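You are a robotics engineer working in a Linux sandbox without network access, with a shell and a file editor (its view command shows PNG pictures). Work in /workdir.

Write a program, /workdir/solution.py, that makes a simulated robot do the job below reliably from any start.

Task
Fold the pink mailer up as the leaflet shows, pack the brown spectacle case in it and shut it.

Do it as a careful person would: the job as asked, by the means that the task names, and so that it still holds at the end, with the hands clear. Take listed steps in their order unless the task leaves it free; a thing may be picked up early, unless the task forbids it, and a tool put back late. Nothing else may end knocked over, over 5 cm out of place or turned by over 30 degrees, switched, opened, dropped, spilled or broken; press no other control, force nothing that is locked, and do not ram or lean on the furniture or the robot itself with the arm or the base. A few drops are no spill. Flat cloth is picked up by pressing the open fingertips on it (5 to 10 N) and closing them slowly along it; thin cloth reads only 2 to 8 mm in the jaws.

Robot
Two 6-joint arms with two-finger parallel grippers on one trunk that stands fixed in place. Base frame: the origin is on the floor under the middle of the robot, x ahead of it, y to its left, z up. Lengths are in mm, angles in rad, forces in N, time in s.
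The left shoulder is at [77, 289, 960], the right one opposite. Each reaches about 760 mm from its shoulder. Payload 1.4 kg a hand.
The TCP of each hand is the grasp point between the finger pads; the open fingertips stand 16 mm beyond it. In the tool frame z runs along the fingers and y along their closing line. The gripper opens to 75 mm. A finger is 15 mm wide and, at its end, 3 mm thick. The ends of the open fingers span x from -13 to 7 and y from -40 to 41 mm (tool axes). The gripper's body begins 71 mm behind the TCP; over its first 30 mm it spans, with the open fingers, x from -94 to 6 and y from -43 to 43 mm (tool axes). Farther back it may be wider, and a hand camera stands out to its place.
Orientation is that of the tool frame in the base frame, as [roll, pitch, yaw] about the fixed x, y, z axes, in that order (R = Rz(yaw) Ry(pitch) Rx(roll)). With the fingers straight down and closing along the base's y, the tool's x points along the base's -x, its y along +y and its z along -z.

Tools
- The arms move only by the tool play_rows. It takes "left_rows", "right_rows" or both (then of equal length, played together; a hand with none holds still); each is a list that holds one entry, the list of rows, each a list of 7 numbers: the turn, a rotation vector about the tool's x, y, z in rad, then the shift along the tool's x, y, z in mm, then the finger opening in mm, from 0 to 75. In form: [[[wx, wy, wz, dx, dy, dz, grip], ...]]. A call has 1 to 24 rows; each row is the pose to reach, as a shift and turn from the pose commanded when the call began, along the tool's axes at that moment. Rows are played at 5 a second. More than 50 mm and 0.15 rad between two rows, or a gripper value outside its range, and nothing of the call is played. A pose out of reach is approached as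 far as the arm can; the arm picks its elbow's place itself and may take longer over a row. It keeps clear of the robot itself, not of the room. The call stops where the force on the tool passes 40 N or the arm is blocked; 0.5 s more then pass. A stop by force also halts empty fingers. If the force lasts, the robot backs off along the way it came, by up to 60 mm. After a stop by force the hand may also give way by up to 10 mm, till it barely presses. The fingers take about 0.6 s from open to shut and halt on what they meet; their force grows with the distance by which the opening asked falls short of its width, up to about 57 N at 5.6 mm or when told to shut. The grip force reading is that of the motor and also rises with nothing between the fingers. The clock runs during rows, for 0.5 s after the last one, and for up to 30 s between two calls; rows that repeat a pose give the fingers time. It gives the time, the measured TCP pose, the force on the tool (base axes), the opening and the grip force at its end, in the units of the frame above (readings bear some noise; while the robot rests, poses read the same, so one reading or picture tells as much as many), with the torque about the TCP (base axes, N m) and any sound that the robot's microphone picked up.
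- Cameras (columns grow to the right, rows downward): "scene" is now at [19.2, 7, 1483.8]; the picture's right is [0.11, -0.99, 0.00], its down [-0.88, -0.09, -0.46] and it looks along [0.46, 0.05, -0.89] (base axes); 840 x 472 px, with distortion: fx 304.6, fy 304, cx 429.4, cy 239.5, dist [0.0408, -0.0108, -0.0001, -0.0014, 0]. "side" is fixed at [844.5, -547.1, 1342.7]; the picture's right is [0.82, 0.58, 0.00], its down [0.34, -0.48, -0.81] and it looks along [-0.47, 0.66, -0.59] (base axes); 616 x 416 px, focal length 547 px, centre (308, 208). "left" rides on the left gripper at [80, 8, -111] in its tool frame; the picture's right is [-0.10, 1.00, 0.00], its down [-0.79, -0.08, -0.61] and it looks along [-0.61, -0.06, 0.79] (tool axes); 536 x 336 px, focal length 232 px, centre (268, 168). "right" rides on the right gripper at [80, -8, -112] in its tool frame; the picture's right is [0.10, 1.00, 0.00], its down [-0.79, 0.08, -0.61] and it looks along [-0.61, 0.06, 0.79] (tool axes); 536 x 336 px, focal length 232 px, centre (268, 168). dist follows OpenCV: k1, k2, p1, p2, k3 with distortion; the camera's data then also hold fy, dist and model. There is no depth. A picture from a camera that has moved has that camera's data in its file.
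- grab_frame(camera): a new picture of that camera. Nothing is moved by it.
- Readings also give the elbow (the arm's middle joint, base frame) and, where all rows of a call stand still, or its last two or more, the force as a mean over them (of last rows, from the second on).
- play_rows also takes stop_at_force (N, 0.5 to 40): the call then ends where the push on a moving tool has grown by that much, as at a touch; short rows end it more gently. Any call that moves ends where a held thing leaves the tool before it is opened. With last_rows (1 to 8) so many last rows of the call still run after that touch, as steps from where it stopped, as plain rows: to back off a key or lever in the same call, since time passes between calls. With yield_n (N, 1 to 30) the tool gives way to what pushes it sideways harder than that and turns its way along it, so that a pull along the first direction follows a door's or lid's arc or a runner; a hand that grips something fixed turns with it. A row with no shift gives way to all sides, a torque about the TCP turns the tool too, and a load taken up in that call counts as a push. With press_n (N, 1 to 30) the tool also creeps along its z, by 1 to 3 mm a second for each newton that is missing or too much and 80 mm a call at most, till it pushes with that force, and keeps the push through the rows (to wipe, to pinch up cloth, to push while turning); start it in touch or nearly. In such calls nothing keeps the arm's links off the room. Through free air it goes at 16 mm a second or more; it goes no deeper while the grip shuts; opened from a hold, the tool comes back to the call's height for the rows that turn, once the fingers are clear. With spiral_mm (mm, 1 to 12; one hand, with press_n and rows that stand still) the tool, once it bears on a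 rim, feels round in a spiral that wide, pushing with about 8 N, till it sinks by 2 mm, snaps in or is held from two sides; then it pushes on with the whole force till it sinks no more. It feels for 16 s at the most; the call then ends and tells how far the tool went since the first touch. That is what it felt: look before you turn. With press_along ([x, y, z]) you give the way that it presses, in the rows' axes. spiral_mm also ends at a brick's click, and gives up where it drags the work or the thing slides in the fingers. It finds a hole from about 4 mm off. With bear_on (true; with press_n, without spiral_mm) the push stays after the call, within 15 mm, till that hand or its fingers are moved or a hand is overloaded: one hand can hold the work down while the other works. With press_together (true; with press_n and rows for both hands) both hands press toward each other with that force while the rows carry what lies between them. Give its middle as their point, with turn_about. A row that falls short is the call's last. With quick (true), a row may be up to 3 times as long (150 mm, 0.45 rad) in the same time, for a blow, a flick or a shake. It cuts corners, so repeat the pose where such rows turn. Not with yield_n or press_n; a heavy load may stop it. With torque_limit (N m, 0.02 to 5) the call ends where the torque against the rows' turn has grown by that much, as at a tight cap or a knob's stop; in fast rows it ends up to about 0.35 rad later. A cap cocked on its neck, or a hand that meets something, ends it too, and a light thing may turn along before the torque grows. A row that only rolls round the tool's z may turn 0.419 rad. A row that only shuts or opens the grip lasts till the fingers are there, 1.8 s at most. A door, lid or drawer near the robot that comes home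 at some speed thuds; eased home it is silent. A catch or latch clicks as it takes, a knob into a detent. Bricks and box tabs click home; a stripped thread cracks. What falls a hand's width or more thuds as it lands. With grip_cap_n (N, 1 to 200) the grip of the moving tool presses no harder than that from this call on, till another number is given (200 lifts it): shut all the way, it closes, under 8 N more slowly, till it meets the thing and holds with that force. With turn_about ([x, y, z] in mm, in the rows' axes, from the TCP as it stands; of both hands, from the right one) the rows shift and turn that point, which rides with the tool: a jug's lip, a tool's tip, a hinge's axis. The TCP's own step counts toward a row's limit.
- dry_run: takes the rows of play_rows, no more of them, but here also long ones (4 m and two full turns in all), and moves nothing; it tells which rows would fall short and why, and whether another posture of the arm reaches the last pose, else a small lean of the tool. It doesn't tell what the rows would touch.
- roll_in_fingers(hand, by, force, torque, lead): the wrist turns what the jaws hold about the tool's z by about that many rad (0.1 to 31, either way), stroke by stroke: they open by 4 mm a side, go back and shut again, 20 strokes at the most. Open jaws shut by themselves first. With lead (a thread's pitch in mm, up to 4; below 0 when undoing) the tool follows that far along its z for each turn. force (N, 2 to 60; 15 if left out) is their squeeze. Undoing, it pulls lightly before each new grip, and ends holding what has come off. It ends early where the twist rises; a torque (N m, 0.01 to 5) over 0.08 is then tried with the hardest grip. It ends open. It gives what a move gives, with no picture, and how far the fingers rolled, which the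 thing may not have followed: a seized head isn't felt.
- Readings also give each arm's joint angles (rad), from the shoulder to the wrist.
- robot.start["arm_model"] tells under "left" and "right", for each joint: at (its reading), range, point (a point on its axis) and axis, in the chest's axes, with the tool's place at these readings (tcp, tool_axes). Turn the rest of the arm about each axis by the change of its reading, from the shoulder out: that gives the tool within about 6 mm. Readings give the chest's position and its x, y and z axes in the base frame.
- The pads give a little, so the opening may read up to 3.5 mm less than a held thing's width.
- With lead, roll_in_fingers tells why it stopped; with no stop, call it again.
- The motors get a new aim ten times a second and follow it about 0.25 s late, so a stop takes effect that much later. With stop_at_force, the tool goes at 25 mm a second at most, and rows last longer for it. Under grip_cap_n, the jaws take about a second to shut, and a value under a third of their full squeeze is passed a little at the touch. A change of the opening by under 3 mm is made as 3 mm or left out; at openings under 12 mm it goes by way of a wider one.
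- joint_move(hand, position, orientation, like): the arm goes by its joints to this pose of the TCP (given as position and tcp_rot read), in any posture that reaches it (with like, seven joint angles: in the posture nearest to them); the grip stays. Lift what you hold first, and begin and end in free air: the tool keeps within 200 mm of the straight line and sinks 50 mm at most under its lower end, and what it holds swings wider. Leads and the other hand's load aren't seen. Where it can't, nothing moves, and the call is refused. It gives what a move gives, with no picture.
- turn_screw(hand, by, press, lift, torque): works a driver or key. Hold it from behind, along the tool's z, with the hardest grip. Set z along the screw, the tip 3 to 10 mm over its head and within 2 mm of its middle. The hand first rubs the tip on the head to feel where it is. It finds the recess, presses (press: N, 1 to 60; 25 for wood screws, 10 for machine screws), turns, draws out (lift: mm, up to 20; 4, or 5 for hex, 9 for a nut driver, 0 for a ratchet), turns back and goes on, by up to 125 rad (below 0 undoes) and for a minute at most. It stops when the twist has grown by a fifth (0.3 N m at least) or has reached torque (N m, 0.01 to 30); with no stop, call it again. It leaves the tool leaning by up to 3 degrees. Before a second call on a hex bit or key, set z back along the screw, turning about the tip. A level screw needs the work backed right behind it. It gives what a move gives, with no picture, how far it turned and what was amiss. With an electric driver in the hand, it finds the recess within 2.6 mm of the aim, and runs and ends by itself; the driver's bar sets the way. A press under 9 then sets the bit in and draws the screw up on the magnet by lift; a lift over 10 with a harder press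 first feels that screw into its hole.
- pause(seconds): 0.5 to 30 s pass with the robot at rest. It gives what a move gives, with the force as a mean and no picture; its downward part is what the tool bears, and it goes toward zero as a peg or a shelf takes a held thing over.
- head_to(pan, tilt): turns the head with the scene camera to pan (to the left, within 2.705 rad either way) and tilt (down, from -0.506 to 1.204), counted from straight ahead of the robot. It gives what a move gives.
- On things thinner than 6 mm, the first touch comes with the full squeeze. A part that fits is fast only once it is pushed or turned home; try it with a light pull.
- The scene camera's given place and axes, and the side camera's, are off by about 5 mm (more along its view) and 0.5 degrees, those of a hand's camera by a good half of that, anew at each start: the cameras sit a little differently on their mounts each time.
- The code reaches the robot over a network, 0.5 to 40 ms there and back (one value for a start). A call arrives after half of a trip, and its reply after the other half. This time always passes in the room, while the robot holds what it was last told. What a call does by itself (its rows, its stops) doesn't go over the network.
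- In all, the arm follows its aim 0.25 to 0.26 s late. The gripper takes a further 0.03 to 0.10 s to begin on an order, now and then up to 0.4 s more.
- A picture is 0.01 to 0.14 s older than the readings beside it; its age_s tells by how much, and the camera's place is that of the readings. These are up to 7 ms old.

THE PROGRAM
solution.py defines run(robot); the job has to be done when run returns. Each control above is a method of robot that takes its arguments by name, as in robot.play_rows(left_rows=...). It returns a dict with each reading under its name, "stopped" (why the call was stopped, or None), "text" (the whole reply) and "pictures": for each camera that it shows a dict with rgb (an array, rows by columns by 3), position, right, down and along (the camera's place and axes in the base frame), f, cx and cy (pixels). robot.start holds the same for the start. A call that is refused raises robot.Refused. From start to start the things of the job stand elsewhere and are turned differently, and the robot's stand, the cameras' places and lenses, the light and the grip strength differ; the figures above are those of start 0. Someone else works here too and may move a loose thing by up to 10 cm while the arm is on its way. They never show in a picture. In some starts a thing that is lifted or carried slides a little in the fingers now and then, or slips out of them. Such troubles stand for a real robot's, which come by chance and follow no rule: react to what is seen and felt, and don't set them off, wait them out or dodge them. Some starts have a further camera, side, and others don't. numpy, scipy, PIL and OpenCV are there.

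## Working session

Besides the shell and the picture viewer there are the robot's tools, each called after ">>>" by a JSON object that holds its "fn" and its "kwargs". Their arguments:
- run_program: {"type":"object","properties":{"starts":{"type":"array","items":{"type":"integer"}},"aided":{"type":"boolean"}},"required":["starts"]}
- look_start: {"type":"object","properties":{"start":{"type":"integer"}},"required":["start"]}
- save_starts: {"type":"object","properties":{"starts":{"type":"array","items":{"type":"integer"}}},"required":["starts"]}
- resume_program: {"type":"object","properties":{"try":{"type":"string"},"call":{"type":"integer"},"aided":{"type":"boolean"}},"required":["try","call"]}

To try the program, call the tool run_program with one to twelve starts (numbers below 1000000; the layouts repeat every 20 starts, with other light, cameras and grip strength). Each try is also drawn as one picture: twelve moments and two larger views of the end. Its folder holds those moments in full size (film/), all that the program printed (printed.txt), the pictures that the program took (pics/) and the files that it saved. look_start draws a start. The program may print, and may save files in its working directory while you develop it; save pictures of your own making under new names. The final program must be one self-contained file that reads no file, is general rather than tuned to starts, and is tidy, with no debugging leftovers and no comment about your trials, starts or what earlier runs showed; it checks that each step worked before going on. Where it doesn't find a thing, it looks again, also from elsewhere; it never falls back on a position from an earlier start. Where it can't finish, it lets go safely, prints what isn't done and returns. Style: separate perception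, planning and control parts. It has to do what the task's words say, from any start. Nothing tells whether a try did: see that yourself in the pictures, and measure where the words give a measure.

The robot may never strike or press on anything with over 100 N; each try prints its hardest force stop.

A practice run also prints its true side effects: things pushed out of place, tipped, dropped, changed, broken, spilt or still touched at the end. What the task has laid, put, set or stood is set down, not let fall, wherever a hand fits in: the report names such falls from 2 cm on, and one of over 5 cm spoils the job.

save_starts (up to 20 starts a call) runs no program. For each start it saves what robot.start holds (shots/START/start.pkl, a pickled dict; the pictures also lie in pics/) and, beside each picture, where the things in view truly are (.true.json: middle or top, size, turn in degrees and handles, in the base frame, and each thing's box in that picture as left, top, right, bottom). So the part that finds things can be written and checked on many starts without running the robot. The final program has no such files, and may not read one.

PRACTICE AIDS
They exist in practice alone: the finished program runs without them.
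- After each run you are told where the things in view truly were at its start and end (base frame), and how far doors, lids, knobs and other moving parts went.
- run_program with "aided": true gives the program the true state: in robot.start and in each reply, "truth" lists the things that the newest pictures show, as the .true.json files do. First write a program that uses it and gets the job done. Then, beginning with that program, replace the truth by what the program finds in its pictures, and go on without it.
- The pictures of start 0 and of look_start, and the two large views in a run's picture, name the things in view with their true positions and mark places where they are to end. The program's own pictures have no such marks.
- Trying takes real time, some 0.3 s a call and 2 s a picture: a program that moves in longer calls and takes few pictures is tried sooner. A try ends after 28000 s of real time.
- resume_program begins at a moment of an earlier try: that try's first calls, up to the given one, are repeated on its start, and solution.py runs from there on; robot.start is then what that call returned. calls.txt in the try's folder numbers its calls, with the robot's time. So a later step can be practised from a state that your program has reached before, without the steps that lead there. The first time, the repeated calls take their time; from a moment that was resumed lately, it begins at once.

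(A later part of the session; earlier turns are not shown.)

```bash
cd /workdir/src; sed -n 20,80p p4_vision.py; sed -n 232,486p p4_vision.py; cat ../dev/pc1.py
```

```text
        gain = 1 + k1 * r2 + k2 * r2 * r2
        x, y = (x * gain + 2 * p1 * x * y + p2 * (r2 + 2 * x * x),
                y * gain + p1 * (r2 + 2 * y * y) + 2 * p2 * x * y)
    return np.stack([picture["cx"] + picture["f"] * x,
                     picture["cy"] + picture.get("fy", picture["f"]) * y], -1) - 0.5


class View:
    """One picture with its camera."""

    def __init__(self, picture, camera):
        self.picture, self.camera, self.slack = picture, camera, np.full(6, 1e-3)
        self.rgb = cv2.GaussianBlur(picture["rgb"].astype(np.float32), (0, 0), 0.7) + 4
        self.chroma = np.log(self.rgb[..., [0, 2]] / self.rgb[..., [1]])
        self.free = np.ones(self.rgb.shape[:2], np.uint8)
        self.glare = np.clip((self.rgb - 250) / 6, 0, 1)

    def sort_colours(self, table_colour):
        """Tells pink, brown and the robot's greys by how they differ from the table's colour."""
        red, blue = np.moveaxis(self.chroma - table_colour, -1, 0)
        self.red, self.blue = red, blue
        ruddy = (red + 0.6 * blue) / 0.28
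        clipped = self.glare[..., 0] * np.maximum(ruddy, blue / 0.11 - ruddy)
        pink = np.minimum(ruddy + clipped, (blue + 0.05) / 0.08)
        self.pink = np.clip(pink - self.glare[..., 1], 0, 1).astype(np.float32)
        self.brown = (red > 0.24) & (ruddy > 0.55) & (blue < -0.05)
        self.tint = 0.7 * self.rgb @ [1, -np.exp(table_colour).sum(), 1]
        dull = (ruddy < 0.45) & (cv2.blur(blue - red, (5, 5)) < 0.36)
        self.grey = dull & (blue > 0.06)
        dark = dull & (self.rgb[..., 1] < (0.35 + 0.3 * self.grey) * np.percentile(self.rgb[..., 1], 90))
        dark = cv2.morphologyEx(dark.astype(np.uint8), cv2.MORPH_OPEN, np.ones((5, 5)))
        self.free[cv2.dilate(dark, np.ones((3, 3))) > 0] = 0

    def project(self, points):
        return image_of(self.picture, apply(inverse(self.camera), points))

    def hide(self, points):
        """Leaves out the part of the picture that the hull of the points covers."""
        local = apply(inverse(self.camera), points)
        local = local[local[:, 2] > 10]
        if len(local) > 2:
            hull = cv2.convexHull(np.round(image_of(self.picture, local)).astype(np.int32))
            cv2.fillConvexPoly(self.free, hull, 0)
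            cv2.polylines(self.free, [hull], True, 0, 7)

    @staticmethod
    def sample(image, pixels, outside=0.0):
        return map_coordinates(image, [pixels[..., 1], pixels[..., 0]], order=1, cval=outside)

    def from_above(self, image, height=0.0):
        """The image as a map of the table, one cell for each point of GRID."""
        return self.sample(image.astype(np.float32), self.project(GRID + Z * height))

    def colours(self, cells=True):
        """The colours at those of the cells of GRID that are well lit, but don't glare."""
        green = self.from_above(self.rgb[..., 1])
        lit = cells & (green > 0.6 * np.percentile(green[green > 0], 90))
        lit &= self.from_above(self.glare[..., 0]) == 0
        return np.stack([self.from_above(self.chroma[..., k])[lit] for k in (0, 1)], -1)


CORNER_POINT = np.vstack(CORNERS)
CORNER_PANEL = np.repeat(range(len(CORNERS)), [len(corners) for corners in CORNERS])


class Canvas:
    """What speaks for and against the mailer and its edges at each pixel of a view."""

    def __init__(self, view):
        self.view, self.camera = view, view.camera
        brown = cv2.blur(view.brown.astype(np.float32), (5, 5)) > 0.5
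        known = (view.free > 0) & (cv2.dilate(brown.astype(np.uint8), np.ones((5, 5))) == 0)
        self.region = (np.clip(4 * view.pink - 2.2, -1, 1) * (known & ~view.grey) * 0.08).astype(np.float32)
        light = np.log(view.rgb[..., 1] + 20)
        steps = [np.hypot(np.roll(light, -1, k) - light, 0.2 * (np.roll(view.pink, -1, k) - view.pink))
                 for k in (0, 1)]
        usual = cv2.blur(np.hypot(*steps), (9, 9)) + 0.012
        steps = np.array([cv2.GaussianBlur(np.minimum(step / usual, 2), (0, 0), 1.2) for step in steps])
        self.edges = ((2.4 * steps - 1.3) * known).astype(np.float32)

    def facets(self, poses, panels):
        """For each panel its corners' pixels, and its nearness as a linear function of the pixel."""
        result = []
        for index in panels:
            points = apply(inverse(self.camera) @ poses[index], CORNERS[index])
            pixels = image_of(self.view.picture, points)
            terms = np.c_[pixels, np.ones(len(pixels))]
            nearness = np.linalg.solve(terms.T @ terms + 1e-4 * np.eye(3), terms.T @ (1 / points[:, 2]))
            result.append((index, pixels, nearness))
        return result

    @staticmethod
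    def paint(labels, nearness, corner, facets):
        """Draws the facets into labels where they are nearer than what is drawn there."""
        for index, pixels, (across, down, level) in facets:
            (left, top), (right, bottom) = np.clip([pixels.min(0) - corner, pixels.max(0) - corner + 2],
                                                   0, labels.shape[::-1]).astype(int)
            if right > left and bottom > top:
                inside = np.zeros((bottom - top, right - left), np.uint8)
                outline = np.round((pixels - corner - [left, top]) * 8).astype(np.int32)
                cv2.fillPoly(inside, [outline], 1, shift=3)
                near = (across * (np.arange(left, right) + corner[0])
                        + (down * (np.arange(top, bottom) + corner[1]) + level)[:, None])
                shown = (inside > 0) & (near > nearness[top:bottom, left:right])
                np.copyto(labels[top:bottom, left:right], index + 1, where=shown, casting="unsafe")
                np.copyto(nearness[top:bottom, left:right], near, where=shown, casting="unsafe")
        return labels, nearness

    def scores(self, guesses, moving):
        """How well each of several sets of panel poses suits the view; they differ in the moving panels."""
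        facets = [self.facets(poses, np.flatnonzero(moving)) for poses in guesses]
        pixels = np.vstack([facet[1] for guess in facets for facet in guess])
        (left, top), (right, bottom) = np.clip([pixels.min(0) - 2, pixels.max(0) + 3],
                                               0, self.region.shape[::-1]).astype(int)
        region, (down, across) = self.region[top:bottom, left:right], self.edges[:, top:bottom, left:right]
        region, down, across = region.ravel(), down[:-1].ravel(), across[:, :-1].ravel()
        shape = (bottom - top, right - left)
        still = self.paint(np.zeros(shape, np.uint8), np.zeros(shape, np.float32), (left, top),
                           self.facets(guesses[0], np.flatnonzero(~moving)))
        scores = []
        for guess in facets:
            labels = self.paint(still[0].copy(), still[1].copy(), (left, top), guess)[0]
            scores.append(region @ (labels > 0).ravel() + down @ (labels[1:] != labels[:-1]).ravel()
                          + across @ (labels[:, 1:] != labels[:, :-1]).ravel())
        return np.array(scores)


def surface_points():
    """Evenly spread points of the flat blank, and their panels."""
    span = np.arange(-BLANK_REACH, BLANK_REACH, CELL) + 1
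    points = np.array(list(product(span, span, [0])))
    panels = panel_at(points)
    return points[panels >= 0], panels[panels >= 0]


SURFACE_POINT, SURFACE_PANEL = surface_points()


def sweep_table(canvases, angles, yaws, layer=25):
    """The frame, anywhere on the table, at which the mailer's low parts show most pink in all views."""
    points = place_points(panel_poses(angles), SURFACE_PANEL, SURFACE_POINT)
    levels = np.round(points[:, 2] / layer)
    maps = {level: sum(canvas.view.from_above(np.minimum(canvas.region, 2 * canvas.region), level * layer)
                       for canvas in canvases) for level in np.unique(levels[levels < 3])}
    best = (-np.inf, None)
    for yaw in yaws:
        cells, score = np.round((points @ turn(Z, yaw).T)[:, :2] / CELL).astype(int), 0
        for level, pink in maps.items():
            size = np.abs(cells[levels == level]).max(0)
            shape = np.zeros(2 * size + 1, np.float32)
            np.add.at(shape, tuple((cells[levels == level] + size).T), 1)
            score = score + cv2.filter2D(pink, -1, shape, borderType=cv2.BORDER_CONSTANT)
        if score.max() > best[0]:
            best = (score.max(), on_table(*GRID[np.unravel_index(score.argmax(), score.shape)][:2], yaw))
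    return best[1]


def fold_options(angles, wide):
    """List after list of other values for some of the angles, each made from their latest values."""
    def span(name, step, low, high, reach):
        values = np.arange(low, high + 1, step) if wide else angles[name] + np.linspace(-reach, reach, 13)
        return [{name: value} for value in values]

    if "back" not in locked(angles):
        if wide:
            yield [{"back": back, "lid": lid} for back in range(0, 106, 7) for lid in (0, 20)]
        for reach in (8, 3) if wide else (3,):
            for a, b in ((1, 0), (2, -2.6)):
                yield [{"back": angles["back"] + a * d, "lid": angles["lid"] + b * d}
                       for d in np.linspace(-reach, reach, 11)]
    elif wide:
        yield [{"lid": lid, "tuck": tuck} for lid in range(-10, 91, 5) for tuck in range(0, 97, 16)]
    yield span("lid", 2, -14, 92, 3)
    yield span("front", 3, 0, 120, 6)
    yield span("tuck", 4, -12, 112, 8)
    for side in SIDES:
        if wide:
            yield [roll(side, outer, bend) for outer in range(0, 81, 8) for bend in range(0, 121, 12)]
        for reach in (12, 6) if wide else (6,):
            for a, b in ((1, 0), (1, -2), (0, 1)):
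                yield [roll(side, angles[f"{side} outer"] + a * d, bend_of(angles, side) + b * d)
                       for d in np.linspace(-reach, reach, 9)]
        yield span(f"{side} wing", 4, -12, 112, 8)
        for ear in ("front ear", "back ear"):
            yield span(f"{side} {ear}", 4, -72, 150, 8)


class Shape:
    """The mailer's frame and angles that suit the views best, sought from a guess at both."""

    def __init__(self, canvases, frame, angles):
        self.canvases, self.frame, self.former, self.angles = canvases, frame, angles, dict(angles)
        self.fit(12, {}, (16, 8, 4, 2.5))
        for wide in (True, True, False):
            for options in fold_options(self.angles, wide):
                self.choose(options)
            loose = {name: 4 for name in self.angles if name not in locked(self.angles)}
            fit = self.fit(6, loose, (8, 4, 2.5) if wide else (4, 2.5))
        self.score, self.share = self.scores([self.angles], CARRIES[0])[0], fit.share
        self.angles = fit.angles

    def fit(self, shift, loose, reaches):
        fit = Fit([canvas.view for canvas in self.canvases], self.frame, self.angles,
                  [0.01, 0.01, shift / 3, shift, shift, 0.01], loose, reaches)
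        self.frame = fit.frame
        for canvas, camera in zip(self.canvases, fit.cameras):
            canvas.camera = camera
        return fit

    def scores(self, guesses, moving):
        poses = [self.frame @ panel_poses(angles) for angles in guesses]
        changes = np.array([[angles[name] - was for name, was in self.former.items()] for angles in guesses])
        sunk = [TABLE_Z - place_points(each, CORNER_PANEL, CORNER_POINT)[:, 2].min() for each in poses]
        return (sum(canvas.scores(poses, moving) for canvas in self.canvases)
                - 2 * np.log1p((changes / 8) ** 2).sum(1) - 10 * np.maximum(sunk, 0))

    def choose(self, options):
        """Takes the best of the options, or keeps the angles as they are."""
        guesses = [{**self.angles, **option} for option in [{}, *options]]
        guesses = np.unique([list({**guess, **locked(guess)}.values()) for guess in guesses], axis=0)
        moving = CARRIES[1:][np.ptp(guesses, axis=0) > 0].any(0)
        guesses = [dict(zip(self.angles, guess)) for guess in guesses]
        self.angles.update(guesses[self.scores(guesses, moving).argmax() if moving.any() else 0])


def find_mailer(views, frame, angles):
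    """The mailer's shape where it was thought to be, or elsewhere if it suits the views better there."""
    canvases = [Canvas(view) for view in views]
    best = Shape(canvases, frame, angles)
    if best.share < 0.7 or not is_near(best.frame, frame, 4, 10):
        elsewhere = sweep_table(canvases, angles, heading(frame) + np.arange(-48, 49, 6))
        if not is_near(elsewhere, best.frame, 7, 15):
            best = max(best, Shape(canvases, elsewhere, angles), key=lambda shape: shape.score)
        best = max(best, Shape(canvases, best.frame, angles), key=lambda shape: shape.score)
    return best


def find_table(view, frame):
    """A map of how far inside the table's top each point of GRID lies."""
    green = view.from_above(view.rgb[..., 1])
    bare = view.from_above(np.hypot(view.red, view.blue) < 0.09) > 0.5
    covered = view.from_above((view.pink > 0.3) | (view.red > 0.25)) > 0.5
    top = (bare & (green > 0.55 * np.percentile(green[bare], 80))) | covered
    top = cv2.morphologyEx(top.astype(np.uint8), cv2.MORPH_CLOSE, np.ones((4, 4)))
    labels = cv2.connectedComponents(cv2.morphologyEx(top, cv2.MORPH_OPEN, np.ones((9, 9))))[1]
    top = binary_fill_holes(labels == labels[tuple(cell_of(frame[:3, 3]).astype(int))])
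    return distance_transform_edt(top) * CELL


def least_margin(table, points):
    return map_coordinates(table, cell_of(points).T, order=1).min()


def case_hull():
    """Points on the spectacle case, whose edges are rounded."""
    ball = [(cos(a) * cos(b), sin(a) * cos(b), sin(b))
            for a in range(0, 360, 30) for b in range(-90, 91, 30)]
    return np.array([Z * CASE[2] / 2 + np.sign(np.round(p, 3) + 1e-4) * (CASE / 2 - 11)
                     + np.multiply(p, 11) for p in ball])


CASE_HULL = case_hull()
COMPASS = np.array([(cos(a), sin(a)) for a in range(0, 360, 10)])


def find_case(view, near=None):
    """The spectacle case's frame on the table, fitted to a brown patch; None if none fits."""
    brown = (view.brown & (view.free > 0)).astype(np.uint8)
    brown = cv2.morphologyEx(brown, cv2.MORPH_CLOSE, np.ones((5, 5)))
    count, labels = cv2.connectedComponents(brown)
    cells = view.sample(labels, np.round(view.project(GRID + Z * CASE[2] / 2)))
    best = (np.inf, None)
    for label in range(1, count):
        spots = GRID[cells == label][:, :2]
        if not 0.6 < len(spots) * CELL ** 2 / (CASE[0] * CASE[1]) < 3:
            continue
        if near is not None and np.linalg.norm(spots.mean(0) - near[:2]) > 200:
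            continue
        extent = (np.argwhere(labels == label)[:, ::-1] @ COMPASS.T).max(0)

        def misses(x):
            return (view.project(apply(on_table(*x), CASE_HULL)) @ COMPASS.T).max(0) - extent

        along = np.linalg.svd(spots - spots.mean(0), full_matrices=False)[2][0]
        x = least_squares(misses, [*spots.mean(0), bearing(along)], loss="soft_l1").x
        scale = np.linalg.norm(on_table(*x)[:3, 3] - view.camera[:3, 3]) / view.picture["f"]
        miss = np.abs(misses(x)).mean() * scale
        if miss < min(best[0], 7):
            best = (miss, on_table(*x))
    return best[1]


def find_packed_case(views, frame):
    """The case's pose in the tray's frame, though the walls hide parts of it; None if it isn't there."""
    def placed(x):
        return pose(turn(Z, x[2]), [x[0], x[1], BOARD])

    extents = {}
    for view in views:
        tray = view.project(apply(frame, list(product((-90, 90), (-55, 55), (0, 52)))))
        inside = cv2.fillConvexPoly(0 * view.free, cv2.convexHull(np.round(tray).astype(np.int32)), 1)
        pixels = np.argwhere(cv2.blur(1.0 * inside * view.brown, (7, 7)) > 0.5)[:, ::-1]
        if len(pixels) > 100:
            extents[view] = (pixels @ COMPASS.T).max(0)

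    def misses(x):
        hull = apply(frame @ placed(x), CASE_HULL)
        hidden = np.concatenate([(view.project(hull) @ COMPASS.T).max(0) - extent
                                 for view, extent in extents.items()])
        return np.minimum(hidden, 0.5 * np.log1p(np.abs(hidden)))

    return placed(least_squares(misses, [0, 0, 0], loss="soft_l1").x) if len(extents) > 1 else None


def find_apexes(arm, pictures):
    """The pixels at which the open fingers' dark tips end in the hand's own pictures."""
exec(open('/workdir/src/lib.py').read())
D=pickle.load(open('/tmp/pc.pkl','rb'))
def mk(pic,cam,b,shape):
    v=View.__new__(View); v.picture=pic; v.camera=cam; v.brown=np.unpackbits(b)[:shape[0]*shape[1]].reshape(shape)>0; v.free=np.ones(shape,np.uint8); return v
def new(views, frame, w=(1,1,1), soft=1, shrink=0):
    def placed(x): return pose(turn(Z, x[2]), [x[0], x[1], BOARD])
    def outline(view, points): return cv2.convexHull(view.project(apply(frame, points)).astype(np.float32))
    extents, mouths = {}, {}
    for view in views:
        mouths[view] = outline(view, [*product((-90, 90), (-55, 55), (53.5,))])
        inside = cv2.fillConvexPoly(0 * view.free, np.round(outline(view,list(product((-90, 90), (-55, 55), (0, 52))))).astype(np.int32), 1)
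        pixels = np.argwhere(cv2.blur(1.0 * inside * view.brown, (7, 7)) > 0.5)[:, ::-1]
        if len(pixels) > 100: extents[view] = (pixels @ COMPASS.T).max(0)
    def misses(x):
        out=[]
        for k,(view, extent) in enumerate(extents.items()):
            whole = outline(view, apply(placed(x), CASE_HULL))
            shown = cv2.intersectConvexConvex(whole, mouths[view])[1]
            out.append(w[k]*((shown[:,0] @ COMPASS.T).max(0) - extent - (x[3+k] if shrink is None else shrink)))
        h=np.concatenate(out)
        return np.minimum(h, soft*np.log1p(np.abs(h))) if soft else h
    return placed(least_squares(misses, np.ones(6 if shrink is None else 3), loss="soft_l1", jac=lambda x: np.array([(misses(x+e*.3)-misses(x-e*.3))/.6 for e in np.eye(len(x))]).T).x)
def ev(name,f):
    E=[]
    for r,n,F,c,V in D:
        p=f([mk(*v) for v in V],F); E.append(np.r_[p[:2,3],heading(p)]-c)
    E=np.array(E); y=np.array([d[3][1] for d in D]); pk=np.array([heading(d[2])<-77 for d in D])
    print(name,'mean',E.mean(0).round(1),'std',E.std(0).round(2),'x range',E[:,0].min().round(1),E[:,0].max().round(1),'corr y',np.corrcoef(E[:,0],y)[0,1].round(2),'work/pack',E[~pk,0].mean().round(1),E[pk,0].mean().round(1)); return E
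ev('old',find_packed_case)
ev('new',new)
ev('new nosoft',lambda v,F:new(v,F,soft=0,shrink=1))
ev('new shrink',lambda v,F:new(v,F,shrink=1))
ev('new free',lambda v,F:new(v,F,shrink=None))
for w in np.eye(3): ev(f'new {w}',lambda v,F:new(v,F,w=w,shrink=1))
ev('hands',lambda v,F:new(v,F,w=(1,1,0),shrink=1))
```

```bash
cd /workdir/src; grep -n "^def \|^class " p5_plan.py; sed -n '/^def hovering/,/^def clasp_ways/p' p5_plan.py; sed -n '/^class Way/,/^def drag_tracks/p' p5_plan.py
```

```text
5:class Way:
41:def stance(camera, lean_x=0.0, lean_y=0.0):
46:def at(matrix, place, point=TIP, opening=0.0, **push):
51:def pad(matrix, toward, opening=OPEN):
60:def is_clear(arm, joints, floor, depth):
70:def rest_joints(arm):
75:def survey_joints(arm, frame, seed, count=8):
101:def lookout_joints(arm, target, toward, distance, near, steepest):
117:def work_frame(table, farther=0):
127:def can_reach(arm, tools):
137:def hovering(way):
141:def easiest(options, scales, way_for, usable):
147:def can_come_down(arm, frame, way):
151:def case_grasp(arm, case, place=None):
166:def case_hook(arm, case):
179:def case_frame(arm, place, grasp):
184:def seat_way(held):
192:def packed_grasp(case):
196:def pressing(arm, place, **push):
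203:def drag_tracks(arms, table, frame, goal):
223:def drag_ways(arm, track, press):
233:def lift_landing(arm, frame, out):
247:def lift_way(landed, out, tilt, press=21):
253:def flap_lift_ways():
260:def front_pinch_ways():
267:def through(keys, step=16):
277:def folding(rests, folds, panel, spot, matrix, point=TIP, opening=0.0, stay=0.0):
291:def rolling(rests, folds, panel, edge, matrix, opening, stay=0.0, depth=13, back=False):
307:def holding(place, force, *lean):
315:def blend(angle, marks, *stances):
320:def scoop_ways(rests, angles):
329:def braced(hold, ways):
334:def back_wall_ways(rests, angles):
345:def squaring_ways(rests):
353:def front_grasp(side):
357:def front_wall_ways(rests, angles):
366:def finger_edges(side, opening):
372:def nudging(rests, folds, panel, spot, matrix, finger=0, opening=0):
385:def ear_way(rests, ear, angle, matrix):
401:def ear_ways(rests, ear, angles):
409:def astride(side, out, height, opening, lean, tilt=30, swivel=0):
416:def roll_grasp(side):
420:def on_outer_wall(angle, radius):
426:def sheathing(side, push, *row):
432:def sheathe_ways(rests, side):
443:def clamp_ways(side, radius):
449:def crease_ways(side, radius):
460:def stand_ways(side, angles):
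471:def roll_over_ways(side):
479:def crimp_way(side, lean, squeeze, press):
489:def roll_top_way(side):
495:def flanking(side, lean):
501:def clasp_ways(side):
508:def flap_grip_ways(rests, side, flap, corner=False):
517:def turned(rests, folds, panel, way):
527:def wing_way(rests, side, angle):
537:def wing_ways(rests, side):
549:def on_lid(folds, x, y):
558:def lid_crease_ways(rests):
578:def lid_way(lid, force, radius=56):
585:def hook_way(lid, force, backing=0.0, slack=0.0):
595:def tuck_crease_ways(rests):
611:def tuck_in_ways(rests):
629:def packing_frame(table, farther):
def hovering(way):
    return way.raised(30).backed(35)


def easiest(options, scales, way_for, usable):
    """The usable way with the smallest options, or None."""
    ordered = sorted(product(*options), key=lambda option: np.linalg.norm(np.divide(option, scales)))
    return next(filter(usable, (way_for(*option) for option in ordered)), None)


def can_come_down(arm, frame, way):
    return can_reach(arm, [frame @ stage.tool for stage in (hovering(way), way.raised(30), way)])


def case_grasp(arm, case, place=None):
    """The jaws across the case, the wrist leaning toward its nearer end, so as to reach the place too."""
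    end, flank = np.sign(apply(inverse(case), arm.points[1])[:2])

    def way_for(lean, tilt, along):
        matrix = turn(X, -flank * tilt) @ stance(90 - 90 * end, end * lean)
        return at(matrix, [end * along, 0, 5 + 40 * sin(tilt) + max(lean - 33, 0) / 2], opening=OPEN)

    def usable(way):
        return can_come_down(arm, case, way) and (
            place is None or can_come_down(arm, case_frame(arm, place, way), way))

    return easiest(((0, 15, 30, 40, 47), (0, 6, 12), (0, 20, 40, 55)), (25, 8, 22), way_for, usable)


def case_hook(arm, case):
    """Both fingertips behind a case that lies too far off and broadside to be grasped."""
    end, flank = np.sign(apply(inverse(case), arm.points[1])[:2])

    def way_for(lean, skew, along):
        toward = flank * (90 - skew * end)
        return at(stance(toward, lean * cos(toward), lean * sin(toward)),
                  [end * along, -flank * (42 + 37 * sin(skew)), 18], TIP_EDGE, OPEN)

    return easiest(((30, 40, 45, 50), (0, 15, 30), (0, 20, 40)), (25, 15, 20), way_for,
                   lambda way: can_come_down(arm, case, way))


def case_frame(arm, place, grasp):
    """The case at a place, with the end by which it's grasped toward the arm's shoulder."""
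    return on_table(*place[:2], bearing(arm.points[1] - place) + 180 * (grasp.tool[0, 0] < 0))


def seat_way(held):
    """Sets the held case down on the base, the wrist leaning to the right and away from the lid."""
    level = max((pose(turn(Z, yaw), [0.5, 2, BOARD]) @ held.tool for yaw in (0, 180)),
                key=lambda tool: tool[0, 0])
    tilt = 17 - np.degrees(np.arcsin(level[1, 2]))
    return at(turn(X, tilt) @ level[:3, :3], apply(level, TIP) + Z * 12 * abs(sin(tilt)))


def packed_grasp(case):
    return Way(case @ at(turn(X, 15) @ stance(0, 25), [15, 2, 12]).tool, 64)


def pressing(arm, place, **push):
    """A shut hand on a place near the table, leaning toward its shoulder as far as it must."""
    home = arm.points[1] - place
    lean, toward = np.clip((np.linalg.norm(home[:2]) - 430) / 3.8, 0, 50), bearing(home)
    return at(stance(toward, lean * cos(toward), lean * sin(toward)), place, **push)


def drag_tracks(arms, table, frame, goal):
    """For each hand, the track of a spot on the blank by which it's slid toward the goal."""
    spots = np.array(list(product(range(-190, 191, 20), range(-90, 251, 20), [BOARD])))
    rim = 18 * np.array([(cos(a), sin(a), 0) for a in range(0, 360, 45)])
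    spots = spots[(panel_at(spots[:, None] + rim) >= 0).all(1)]
    for share in (1, 0.6, 0.3):
        tracks = np.stack([apply(between(frame, goal, part), spots)
                           for part in np.linspace(0, share, 9)], 1)
        usable = np.array([t[:, 0].min() > 315 and least_margin(table, t) > 25 for t in tracks])
        reach = [np.linalg.norm(tracks - arm.points[1], axis=2).max(1) for arm in arms.values()]
        strain = [np.where(usable & (r < 635), np.maximum(r, 520), np.inf) for r in reach]
        apart = tracks[:, None] - tracks[None]
        span = np.linalg.norm(apart[:, :, 0], axis=-1)
        cost = np.where((span > 200) & (apart[..., 1].min(-1) > 150),
                        strain[0][:, None] + strain[1] - span / 3, np.inf)
        if np.isfinite(cost.min()):
            return dict(zip(arms, tracks[list(np.unravel_index(cost.argmin(), cost.shape))]))
    raise Trouble("the blank is out of the hands' reach")


def drag_ways(arm, track, press):
    """The ways of a hand that comes down on a spot, and of one that slides it along a track."""
    down, length = -Z * press, np.linalg.norm(track[-1] - track[0])
    drive = (track[-1] - track[0]) / max(length, 10)
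    return ([pressing(arm, track[0] + Z * 50), pressing(arm, track[0] + Z * 4),
             pressing(arm, track[0], force=down)],
            [pressing(arm, place, force=down + 0.5 * press * drive, drive=drive)
             for place in [*track, track[-1]]])


def lift_landing(arm, frame, out):
    """Open fingers astride a side flap: one comes down inside its top crease, one beyond its edge.

    The wrist leans toward the robot as far as the arm needs for the pivot and the camera has room.
    """
    for lean in (15, 22, 29, 35):
        matrix = turn(np.cross(out, Z), -4.5) @ stance(270, 0, -lean)
        way = at(matrix, out * 134.5 + Z * (BOARD + 5 * sin(lean - 15)), pad(matrix, -out), OPEN)
        if (can_reach(arm, [frame @ lift_way(way, out, tilt).tool for tilt in (0, 25, 50)])
                or apply(frame @ way.tool, CAMERA_BODY)[:, 0].min() < 270):
            break
    return [way.raised(80), way.raised(12), way.raised(4), way.pushing(-Z * 15)]


def lift_way(landed, out, tilt, press=21):
    """The hand pivots on the inner fingertip, so that the outer one takes the flap's edge up."""
    return at(turn(np.cross(out, Z), tilt) @ landed.tool[:3, :3], landed.place(), landed.point,
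              landed.opening, force=-Z * press)


def flap_lift_ways():
    """Jaws outside the left flap and over it, then with the blank tilted a lot and a little."""
    outside, under = (astride("left", out, 7, 30, 45, 2) for out in (220, 194))
    return [outside, under] + [at(turn(X, -tilt) @ under.tool[:3, :3], [-out, 0, height], under.point)
                               for tilt, out, height in ((6, 190, 110), (4, 197, 50))]


def front_pinch_ways():
    """Jaws that slide over the lifted front wall and shut on it, bending it up."""
    matrix = turn(X, 40) @ stance(0, 30)
    return [at(matrix, [28, y, z], pad(matrix, -Y, opening), opening) for y, z, opening in
            ((-91, 6, 62), (-90, 6, 45), (-89, 7, 30), (-80, 13, 15), (-68, 22, 0))]


def through(keys, step=16):
    """Rows of numbers filled in between, so that the first one changes by a step at most."""
    keys = np.array(keys, float)
    rows = [keys[0]]
    for a, b in zip(keys, keys[1:]):
        count = max(1, int(np.ceil(abs(b[0] - a[0]) / step)))
        rows += [a + (b - a) * (k + 1) / count for k in range(count)]
    return rows


def folding(rests, folds, panel, spot, matrix, point=TIP, opening=0.0, stay=0.0):
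    """The way that holds creases at the given angles by pushing on a spot of a panel's outside.

    stay is a further force toward the crease, which keeps the finger on and the mailer down.
    """
    poses = panel_poses({**rests, **folds})
    frame, (creases, axes) = poses[NAMES.index(panel)], crease_lines(poses)
    place = apply(frame, [*spot, -BOARD / 2])
    levers = [np.cross(axes[j], place - creases[j]) for j in map(NAMES.index, folds)]
    moments = [crease_moment(name, angle, rests.get(name, 0)) for name, angle in folds.items()]
    force = np.linalg.lstsq(levers, moments, rcond=None)[0] - frame[:3, :3] @ PANELS[panel][2] * stay
    return at(matrix, place, point, opening, force=force, drive=frame[:3, 2])


def rolling(rests, folds, panel, edge, matrix, opening, stay=0.0, depth=13, back=False):
    """A finger that takes a panel along by its edge and rolls over that onto its face.

    It reaches past the edge by the depth, and pushes with the pad of the outer finger
    or else with the back of the inner one.
    """
    out, frame = PANELS[panel][2], panel_poses({**rests, **folds})[NAMES.index(panel)]
    facing = Y * np.sign(matrix[:, 1] @ -out)
    tip = TIP + facing * (opening / 2 + 2.5 if back else -opening / 2)
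    shank = tip + depth * (0.27 * back * facing - Z)
    if matrix @ (tip - shank) @ frame[:3, 2] > 0:
        return folding(rests, folds, panel, edge - out[:2] * depth, matrix, tip, opening, stay)
    askew = 1 - (matrix @ facing @ frame[:3, 2]) ** 2
    return folding(rests, folds, panel, edge, matrix, shank, opening, stay + 2.5 * askew ** 0.5)


def holding(place, force, *lean):
    """A shut hand that comes down on the base to keep it from sliding."""
    way = at(stance(*lean), [*place, BOARD])
    above = way.backed(90)
    return [above.shifted(-Y * max(above.place()[1] + 30, 0)), way.raised(14), way.raised(4),
            way.pushing(-Z * force)]


def blend(angle, marks, *stances):
    """The stance that lies among those given as the angle does among their marks."""
    return stance(*(np.interp(angle, marks, values) for values in zip(*stances)))


def scoop_ways(rests, angles):
    """Open jaws reach over the lid's left rim, and the lower one takes it up."""
    def way(angle):
        matrix = blend(angle, [15, 88], (270, -62, -10), (235, -69, -20))
        return folding(rests, {"back": angle}, "back", (-82, 128), matrix, pad(matrix, -Z), OPEN)

    return [way(angle) for angle in angles]


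def braced(hold, ways):
    """The ways of a holding hand that takes up the sideways push of the other one."""
    return [hold.pushing(-0.7 * way.force * [1, 1, 0]) for way in ways]


def back_wall_ways(rests, angles):
    """The left hand pushes the back wall over from behind."""
    def way(angle):
        matrix = blend(angle, [45, 70, 100, 135, 160],
                       (278, -67, -5), (273, -62, 6), (268, -52, 14), (268, -46, 14), (268, -24, 8))
        spot = [np.interp(angle, [70, 120], ends) for ends in ([-64, -64], [130, 110])]
        return folding(rests, {"back": angle}, "back", spot, matrix)

    return [way(angle) for angle in angles]


def squaring_ways(rests):
    """The left hand comes in behind the back wall and pushes it upright."""
    ways = [folding(rests, {"back": angle}, "back", (-77, 100),
                    blend(angle, [60, 95], (285, -44, 13), (280, -44, 8)), TIP_EDGE)
            for angle in np.linspace(rests["back"] - 8, 96, 5)]
    return ways[0].offsets([-85, -47, 65], [-58, 4, 12], [0, 8, 0]), ways


def front_grasp(side):
    return at(flanking(side, 23), [-33 * SIDES[side], -56.5, 30], opening=36)


def front_wall_ways(rests, angles):
    """The right hand takes the front wall over by its top edge."""
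    def way(angle):
        matrix = blend(angle, [60, 110], (23, 39, -25), (23, 39, -45))
        return rolling(rests, {"front": angle}, "front", np.array([62, -108.0]), matrix, 20, 1)

    return [way(angle) for angle in angles]


def finger_edges(side, opening):
    """Points along the four long edges of one finger."""
    corners = finger_corners(side, opening).reshape(-1, 4, 3)
    return np.vstack([np.linspace(a, b, 6).reshape(-1, 3) for a, b in zip(corners[:3], corners[1:])])


def nudging(rests, folds, panel, spot, matrix, finger=0, opening=0):
    """Shut fingers, or the one given, push on a panel's outside with whichever part leads.

    The spot is where the tip lies over the panel.
    """
    index = NAMES.index(panel)
    points = np.vstack([finger_edges(side, opening) for side in ([finger] if finger else (1, -1))])
    axes = panel_poses({**rests, **folds})[index, :3, :3]
    flat = (points - TIP - Y * finger * opening / 2) @ matrix.T @ axes + [*spot, 0]
    lead = np.where(panel_at(flat) == index, flat[:, 2], -np.inf).argmax()
    return folding(rests, folds, panel, flat[lead, :2], matrix, points[lead], opening)


def ear_way(rests, ear, angle, matrix):
    """Shut fingers behind an ear, clear of the table even where a leaning wall tips the ear down."""
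    spot = [np.interp(angle, [70, 130], ends) for ends in ([138, 135], [69, 76])]
    way = nudging(rests, {ear: angle}, ear, np.sign(PANELS[ear][3][0]) * spot, matrix)
    way.tool[2, 3] += max(11 - apply(way.tool, TIP)[2], 0)
    return way


EAR_STANCES = {
    "left back ear": {20: (248, -46, -5), 70: (273, -39, -23), 158: (276, -8, -38)},
    "left front ear": {-45: (318, -12, 2), 20: (318, -30, -6), 70: (268, -38, -13), 158: (210, -40, -3)},
    "right back ear": {20: (224, 35, -23), 70: (228, 42, -22), 158: (236, 12, -40)},
    "right front ear": {20: (232, 31, -12), 70: (275, 40, -14), 158: (305, 47, -3)}}
EAR_HOLDS = {"right": ((78, 0), 14, -5, 36, -4), "left": ((-65, -3), 14, 186, -20, 0)}


def ear_ways(rests, ear, angles):
    marks, stances = zip(*EAR_STANCES[ear].items())
    return [ear_way(rests, ear, angle, blend(angle, marks, *stances)) for angle in angles]


WALL_HOLDS = {"left": ((-42, -6), 17, 270, -10, -23), "right": ((32, -12), 17, 268, 8, -24)}


def astride(side, out, height, opening, lean, tilt=30, swivel=0):
    """Jaws astride a side flap, placed by the tip of the outer finger and leaning outward."""
    s = -SIDES[side]
    matrix = turn(Z, -swivel * s) @ turn(Y, lean * s) @ stance(270, 0, -tilt)
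    return at(matrix, [out * s, 0, height], pad(matrix, X * s, opening), opening)


def roll_grasp(side):
    return astride(side, 112, 24, 36, 0, 40)


def on_outer_wall(angle, radius):
    """How far out and how high a place on a side wall's outer face lies."""
    return (98 + radius * cos(angle) + BOARD / 2 * sin(angle),
            BOARD / 2 + radius * sin(angle) - BOARD / 2 * cos(angle))


def sheathing(side, push, *row):
    """Jaws astride a side flap that push farther onto it, and lift it a little."""
    deeper, lift = turn(Y, -row[3] * SIDES[side]) @ -Z, turn(Y, -row[3] * SIDES[side]) @ X * SIDES[side]
    return astride(side, *row).pushing(push * (deeper + 0.7 * lift), deeper)


def sheathe_ways(rests, side):
    """Open jaws slide over the lifted side flap as far as its top crease, raising it a little."""
    out, _, height = np.abs(apply(panel_poses(rests)[NAMES.index(f"{side} inner")], X * -206.5 * SIDES[side]))
    if height > 38:
        rows = [(0, out + 35, height + 10, 44, 38, 27), (1, out + 8, height - 25, 44, 38, 27)]
    else:
        rows = [(0, 220, 7, 36, 42, 5, 16), (1, 196, 7, 36, 42, 5, 16), (3, 172, 6, 34, 42, 8, 10),
                (2, 162, 11, 30, 40, 14, 4), (3, 153, 19, 27, 35, 21)]
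    return [sheathing(side, *row) for row in (*rows, (3, 145, 26, 24, 30, 27))]


def clamp_ways(side, radius):
    """The jaws close on the flap, their tips that far from the outer wall's foot."""
    return [sheathing(side, push, *on_outer_wall(34, radius), opening, 27)
            for push, opening in ((3, 21), (2, 13), (2, 5))]


def crease_ways(side, radius):
    """The shut jaws keep the flap straight while they lay the outer wall down and take it up again."""
    def way(angle, lean, push):
        held = astride(side, *np.add(on_outer_wall(angle, radius), [0, 1]), 3, lean)
        return held.pushing(turn(Y, angle * SIDES[side]) @ Z * push)

    down = ((26, 14, -2), (17, 2, -3), (8, -9, -4), (3, -20, -6))
    up = ((15, -14, 0), (35, -12, 1), (52, -12, 2), (64, -12, 2), (50, -4, 0), (34, 8, 0))
    return [way(*key) for key in down], [way(*key) for key in up]


def stand_ways(side, angles):
    """With the flap between the wide open jaws, the outer finger stands the outer wall up."""
    def way(angle):
        inward = turn(Y, angle * SIDES[side]) @ Z
        lean, tilt = np.interp(angle, [45, 89], [45, 58]), np.interp(angle, [30, 75], [18, 30])
        touch = astride(side, *on_outer_wall(angle, 44 - angle / 15), OPEN, lean, tilt)
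        return touch.pushing(np.interp(angle, [35, 65], [1.5, 3.5]) * inward, inward)

    return [way(angle) for angle in angles]


def roll_over_ways(side):
    """The outer finger backs the outer wall while the inner one takes the inner wall down."""
    keys = ((38, 56, 59, 0), (38, 53, 46, 0), (39, 50, 34, 1), (39, 46, 18, 2),
            (35, 42, 7, 3), (29, 36, 2, 3), (24, 30, 0, 3), (21, 23, 0, 2))
    return [astride(side, 100, height, opening, lean).pushing(-Z * press + X * 1.5 * SIDES[side], -Z)
            for height, opening, lean, press in keys]


def crimp_way(side, lean, squeeze, press):
    """The jaws, shut on the roll, lean inward, so that the inner finger drags the inner wall down."""
    s, depth = -SIDES[side], 30
    opening = (8.4 + depth * sin(lean)) / cos(lean)
    way = astride(side, 99.4, 52, opening, -lean)
    corner = way.point - Z * depth / cos(30)
    return at(way.tool[:3, :3], way.place() - Y * depth * sin(30) / cos(30), corner, force=-Z * press,
              torque=-Y * s * squeeze * (depth + 4) * min(lean / 6, 1))


def roll_top_way(side):
    """Flat fingertips across the top of a closed side wall."""
    s = -SIDES[side]
    return at(stance(90 - 90 * s, 0, -15), [94 * s, 2, 53])


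def flanking(side, lean):
    """A hand that comes in from its own side of the mailer, its jaws astride the lid."""
    s = -SIDES[side]
    return stance(90 - 90 * s, lean * s)


def clasp_ways(side):
class Way:
    """One stage of a hand's path: its pose, its opening, and the force that a point of it exerts.

    drive is the direction in which it has to push harder if that point lags behind.
    """

    def __init__(self, tool, opening=None, point=TIP, force=0, drive=0, torque=0):
        self.tool, self.opening, self.point = tool, opening, point
        self.force, self.drive, self.torque = (np.zeros(3) + each for each in (force, drive, torque))

    def place(self):
        return apply(self.tool, self.point)

    def eased(self):
        return Way(self.tool, self.opening, self.point)

    def shifted(self, shift):
        return Way(pose(np.eye(3), shift) @ self.tool, self.opening, self.point)

    def offsets(self, *shifts):
        return [self.shifted(shift) for shift in shifts]

    def raised(self, height):
        return self.shifted(Z * height)

    def backed(self, length):
        return self.shifted(-self.tool[:3, 2] * length)

    def swivelled(self, angle):
        matrix = turn(Z, angle) @ self.tool[:3, :3]
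        return Way(pose(matrix, self.place() - matrix @ self.point), self.opening, self.point)

    def pushing(self, more, drive=0):
        return Way(self.tool, self.opening, self.point, self.force + more, self.drive + drive, self.torque)


def stance(camera, lean_x=0.0, lean_y=0.0):
    """A hand pointing down, its camera toward that bearing, its wrist leant toward x and y."""
    return rotation(np.radians([-lean_y, lean_x, 0])) @ turn(Z, camera) @ np.diag([1.0, -1, -1])


def at(matrix, place, point=TIP, opening=0.0, **push):
    """The way that brings a point of the hand to a place."""
    return Way(pose(matrix, np.asarray(place, float) - matrix @ point), opening, point, **push)


def pad(matrix, toward, opening=OPEN):
    """The inner edge of the fingertip that lies in that direction."""
    return TIP + Y * np.sign(matrix[:, 1] @ toward) * opening / 2


HAND_HULL = np.vstack([finger_corners(1, OPEN), finger_corners(-1, OPEN), PALM, CAMERA_BODY])
INWARD = unit([1, 1, 0])


def is_clear(arm, joints, floor, depth):
    """Whether hand and wrist are above a height, off the robot's body and not too far in."""
    tool, axles, _ = arm.chain(joints)
    points = np.vstack([apply(tool, HAND_HULL), axles[3:] - [40, 0, 40]])
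    return (points[:, 2].min() > floor and (points @ INWARD).max() < depth
            and not ((points[:, 0] < 215) & (points[:, 2] < 875)).any()
            and np.linalg.norm(points[:, :2], axis=1).min() > 190
            and (joints > arm.limits[0] + 0.05).all() and (joints < arm.limits[1] - 0.05).all())


def rest_joints(arm):
    s = SIDES[arm.side]
    return arm.solve(pose(stance(180 - 20 * s), [270, 370 * s, 980]), arm.home)[0]


def survey_joints(arm, frame, seed, count=8):
    """Postures as unlike as may be, one after another, from which the hand sees the blank."""
    random, depth = np.random.default_rng(seed), frame[:3, 3] @ INWARD + 200
    start, options = rest_joints(arm), []
    for _ in range(600):
        target = apply(frame, [random.uniform(-60, 60), random.uniform(-30, 70), 0])
        home = bearing(arm.points[1] - target)
        toward, lean = home + random.uniform(-120, 120), random.uniform(0, 45)
        matrix = stance(home + random.uniform(-100, 100), lean * cos(toward), lean * sin(toward))
        camera = pose(matrix, [0, 0, 0]) @ arm.mount
        place = target - camera[:3, 2] * random.uniform(250, 340) - camera[:3, 3]
        if camera[2, 2] < -0.6:
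            joints, miss = arm.solve(pose(matrix, place), start)
            if miss < 1 and 0.5 < joints[2] < 2.7 and is_clear(arm, joints, TABLE_Z + 80, depth):
                options.append(joints)
        if len(options) == 60:
            break
    chosen = [np.median(options, 0)]
    while len(chosen) <= count:
        chosen.append(max(options, key=lambda a: min(np.linalg.norm(a - b) for b in chosen)))
    route, left = [start], chosen[1:]
    while left:
        route.append(left.pop(np.argmin([np.linalg.norm(a - route[-1]) for a in left])))
    return route[1:]


def lookout_joints(arm, target, toward, distance, near, steepest):
    """The posture in which the hand's camera looks at the target from that bearing.

    The picture begins so near before the target, which keeps the most of it clear of the fingers.
    """
    out = np.array([cos(toward), sin(toward), 0])
    for slant in range(steepest, 80, 5):
        eye = target + distance * (out * sin(slant) + Z * cos(slant))
        lean = bearing([eye[2] - TABLE_Z, distance * sin(slant) - near])
        matrix = stance(toward, *out[:2] * lean)
        joints, miss = arm.solve(pose(matrix, eye - matrix @ arm.mount[:3, 3]), arm.home)
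        if miss < 1 and joints[2] > 0.4:
            break
    return joints


def work_frame(table, farther=0):
    """Where on the table the mailer is folded: between the arms, its lid away from them."""
    footing = [(98, -56, 0), (0, -108, 0), (200, 0, 0)]
    for y in range(-20, 200, 5):
        frame = on_table(425 + farther, y, -70)
        if least_margin(table, apply(frame, footing)) > 20:
            return frame
    raise Trouble("there is no room on the table to fold the mailer")


def can_reach(arm, tools):
    """Whether an arm gets to the poses one after another, with its elbow still bent."""
    joints = arm.home
    for tool in tools:
        joints, miss = arm.solve(tool, joints)
        if miss > 1 or joints[2] < 0.3:
            return False
    return True


def hovering(way):
    return way.raised(30).backed(35)


def easiest(options, scales, way_for, usable):
    """The usable way with the smallest options, or None."""
    ordered = sorted(product(*options), key=lambda option: np.linalg.norm(np.divide(option, scales)))
    return next(filter(usable, (way_for(*option) for option in ordered)), None)


def can_come_down(arm, frame, way):
    return can_reach(arm, [frame @ stage.tool for stage in (hovering(way), way.raised(30), way)])


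def case_grasp(arm, case, place=None):
    """The jaws across the case, the wrist leaning toward its nearer end, so as to reach the place too."""
    end, flank = np.sign(apply(inverse(case), arm.points[1])[:2])

    def way_for(lean, tilt, along):
        matrix = turn(X, -flank * tilt) @ stance(90 - 90 * end, end * lean)
        return at(matrix, [end * along, 0, 5 + 40 * sin(tilt) + max(lean - 33, 0) / 2], opening=OPEN)

    def usable(way):
        return can_come_down(arm, case, way) and (
            place is None or can_come_down(arm, case_frame(arm, place, way), way))

    return easiest(((0, 15, 30, 40, 47), (0, 6, 12), (0, 20, 40, 55)), (25, 8, 22), way_for, usable)


def case_hook(arm, case):
    """Both fingertips behind a case that lies too far off and broadside to be grasped."""
    end, flank = np.sign(apply(inverse(case), arm.points[1])[:2])

    def way_for(lean, skew, along):
        toward = flank * (90 - skew * end)
        return at(stance(toward, lean * cos(toward), lean * sin(toward)),
                  [end * along, -flank * (42 + 37 * sin(skew)), 18], TIP_EDGE, OPEN)

    return easiest(((30, 40, 45, 50), (0, 15, 30), (0, 20, 40)), (25, 15, 20), way_for,
                   lambda way: can_come_down(arm, case, way))


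def case_frame(arm, place, grasp):
    """The case at a place, with the end by which it's grasped toward the arm's shoulder."""
    return on_table(*place[:2], bearing(arm.points[1] - place) + 180 * (grasp.tool[0, 0] < 0))


def seat_way(held):
    """Sets the held case down on the base, the wrist leaning to the right and away from the lid."""
    level = max((pose(turn(Z, yaw), [0.5, 2, BOARD]) @ held.tool for yaw in (0, 180)),
                key=lambda tool: tool[0, 0])
    tilt = 17 - np.degrees(np.arcsin(level[1, 2]))
    return at(turn(X, tilt) @ level[:3, :3], apply(level, TIP) + Z * 12 * abs(sin(tilt)))


def packed_grasp(case):
    return Way(case @ at(turn(X, 15) @ stance(0, 25), [15, 2, 12]).tool, 64)


def pressing(arm, place, **push):
    """A shut hand on a place near the table, leaning toward its shoulder as far as it must."""
    home = arm.points[1] - place
    lean, toward = np.clip((np.linalg.norm(home[:2]) - 430) / 3.8, 0, 50), bearing(home)
    return at(stance(toward, lean * cos(toward), lean * sin(toward)), place, **push)


def drag_tracks(arms, table, frame, goal):
```

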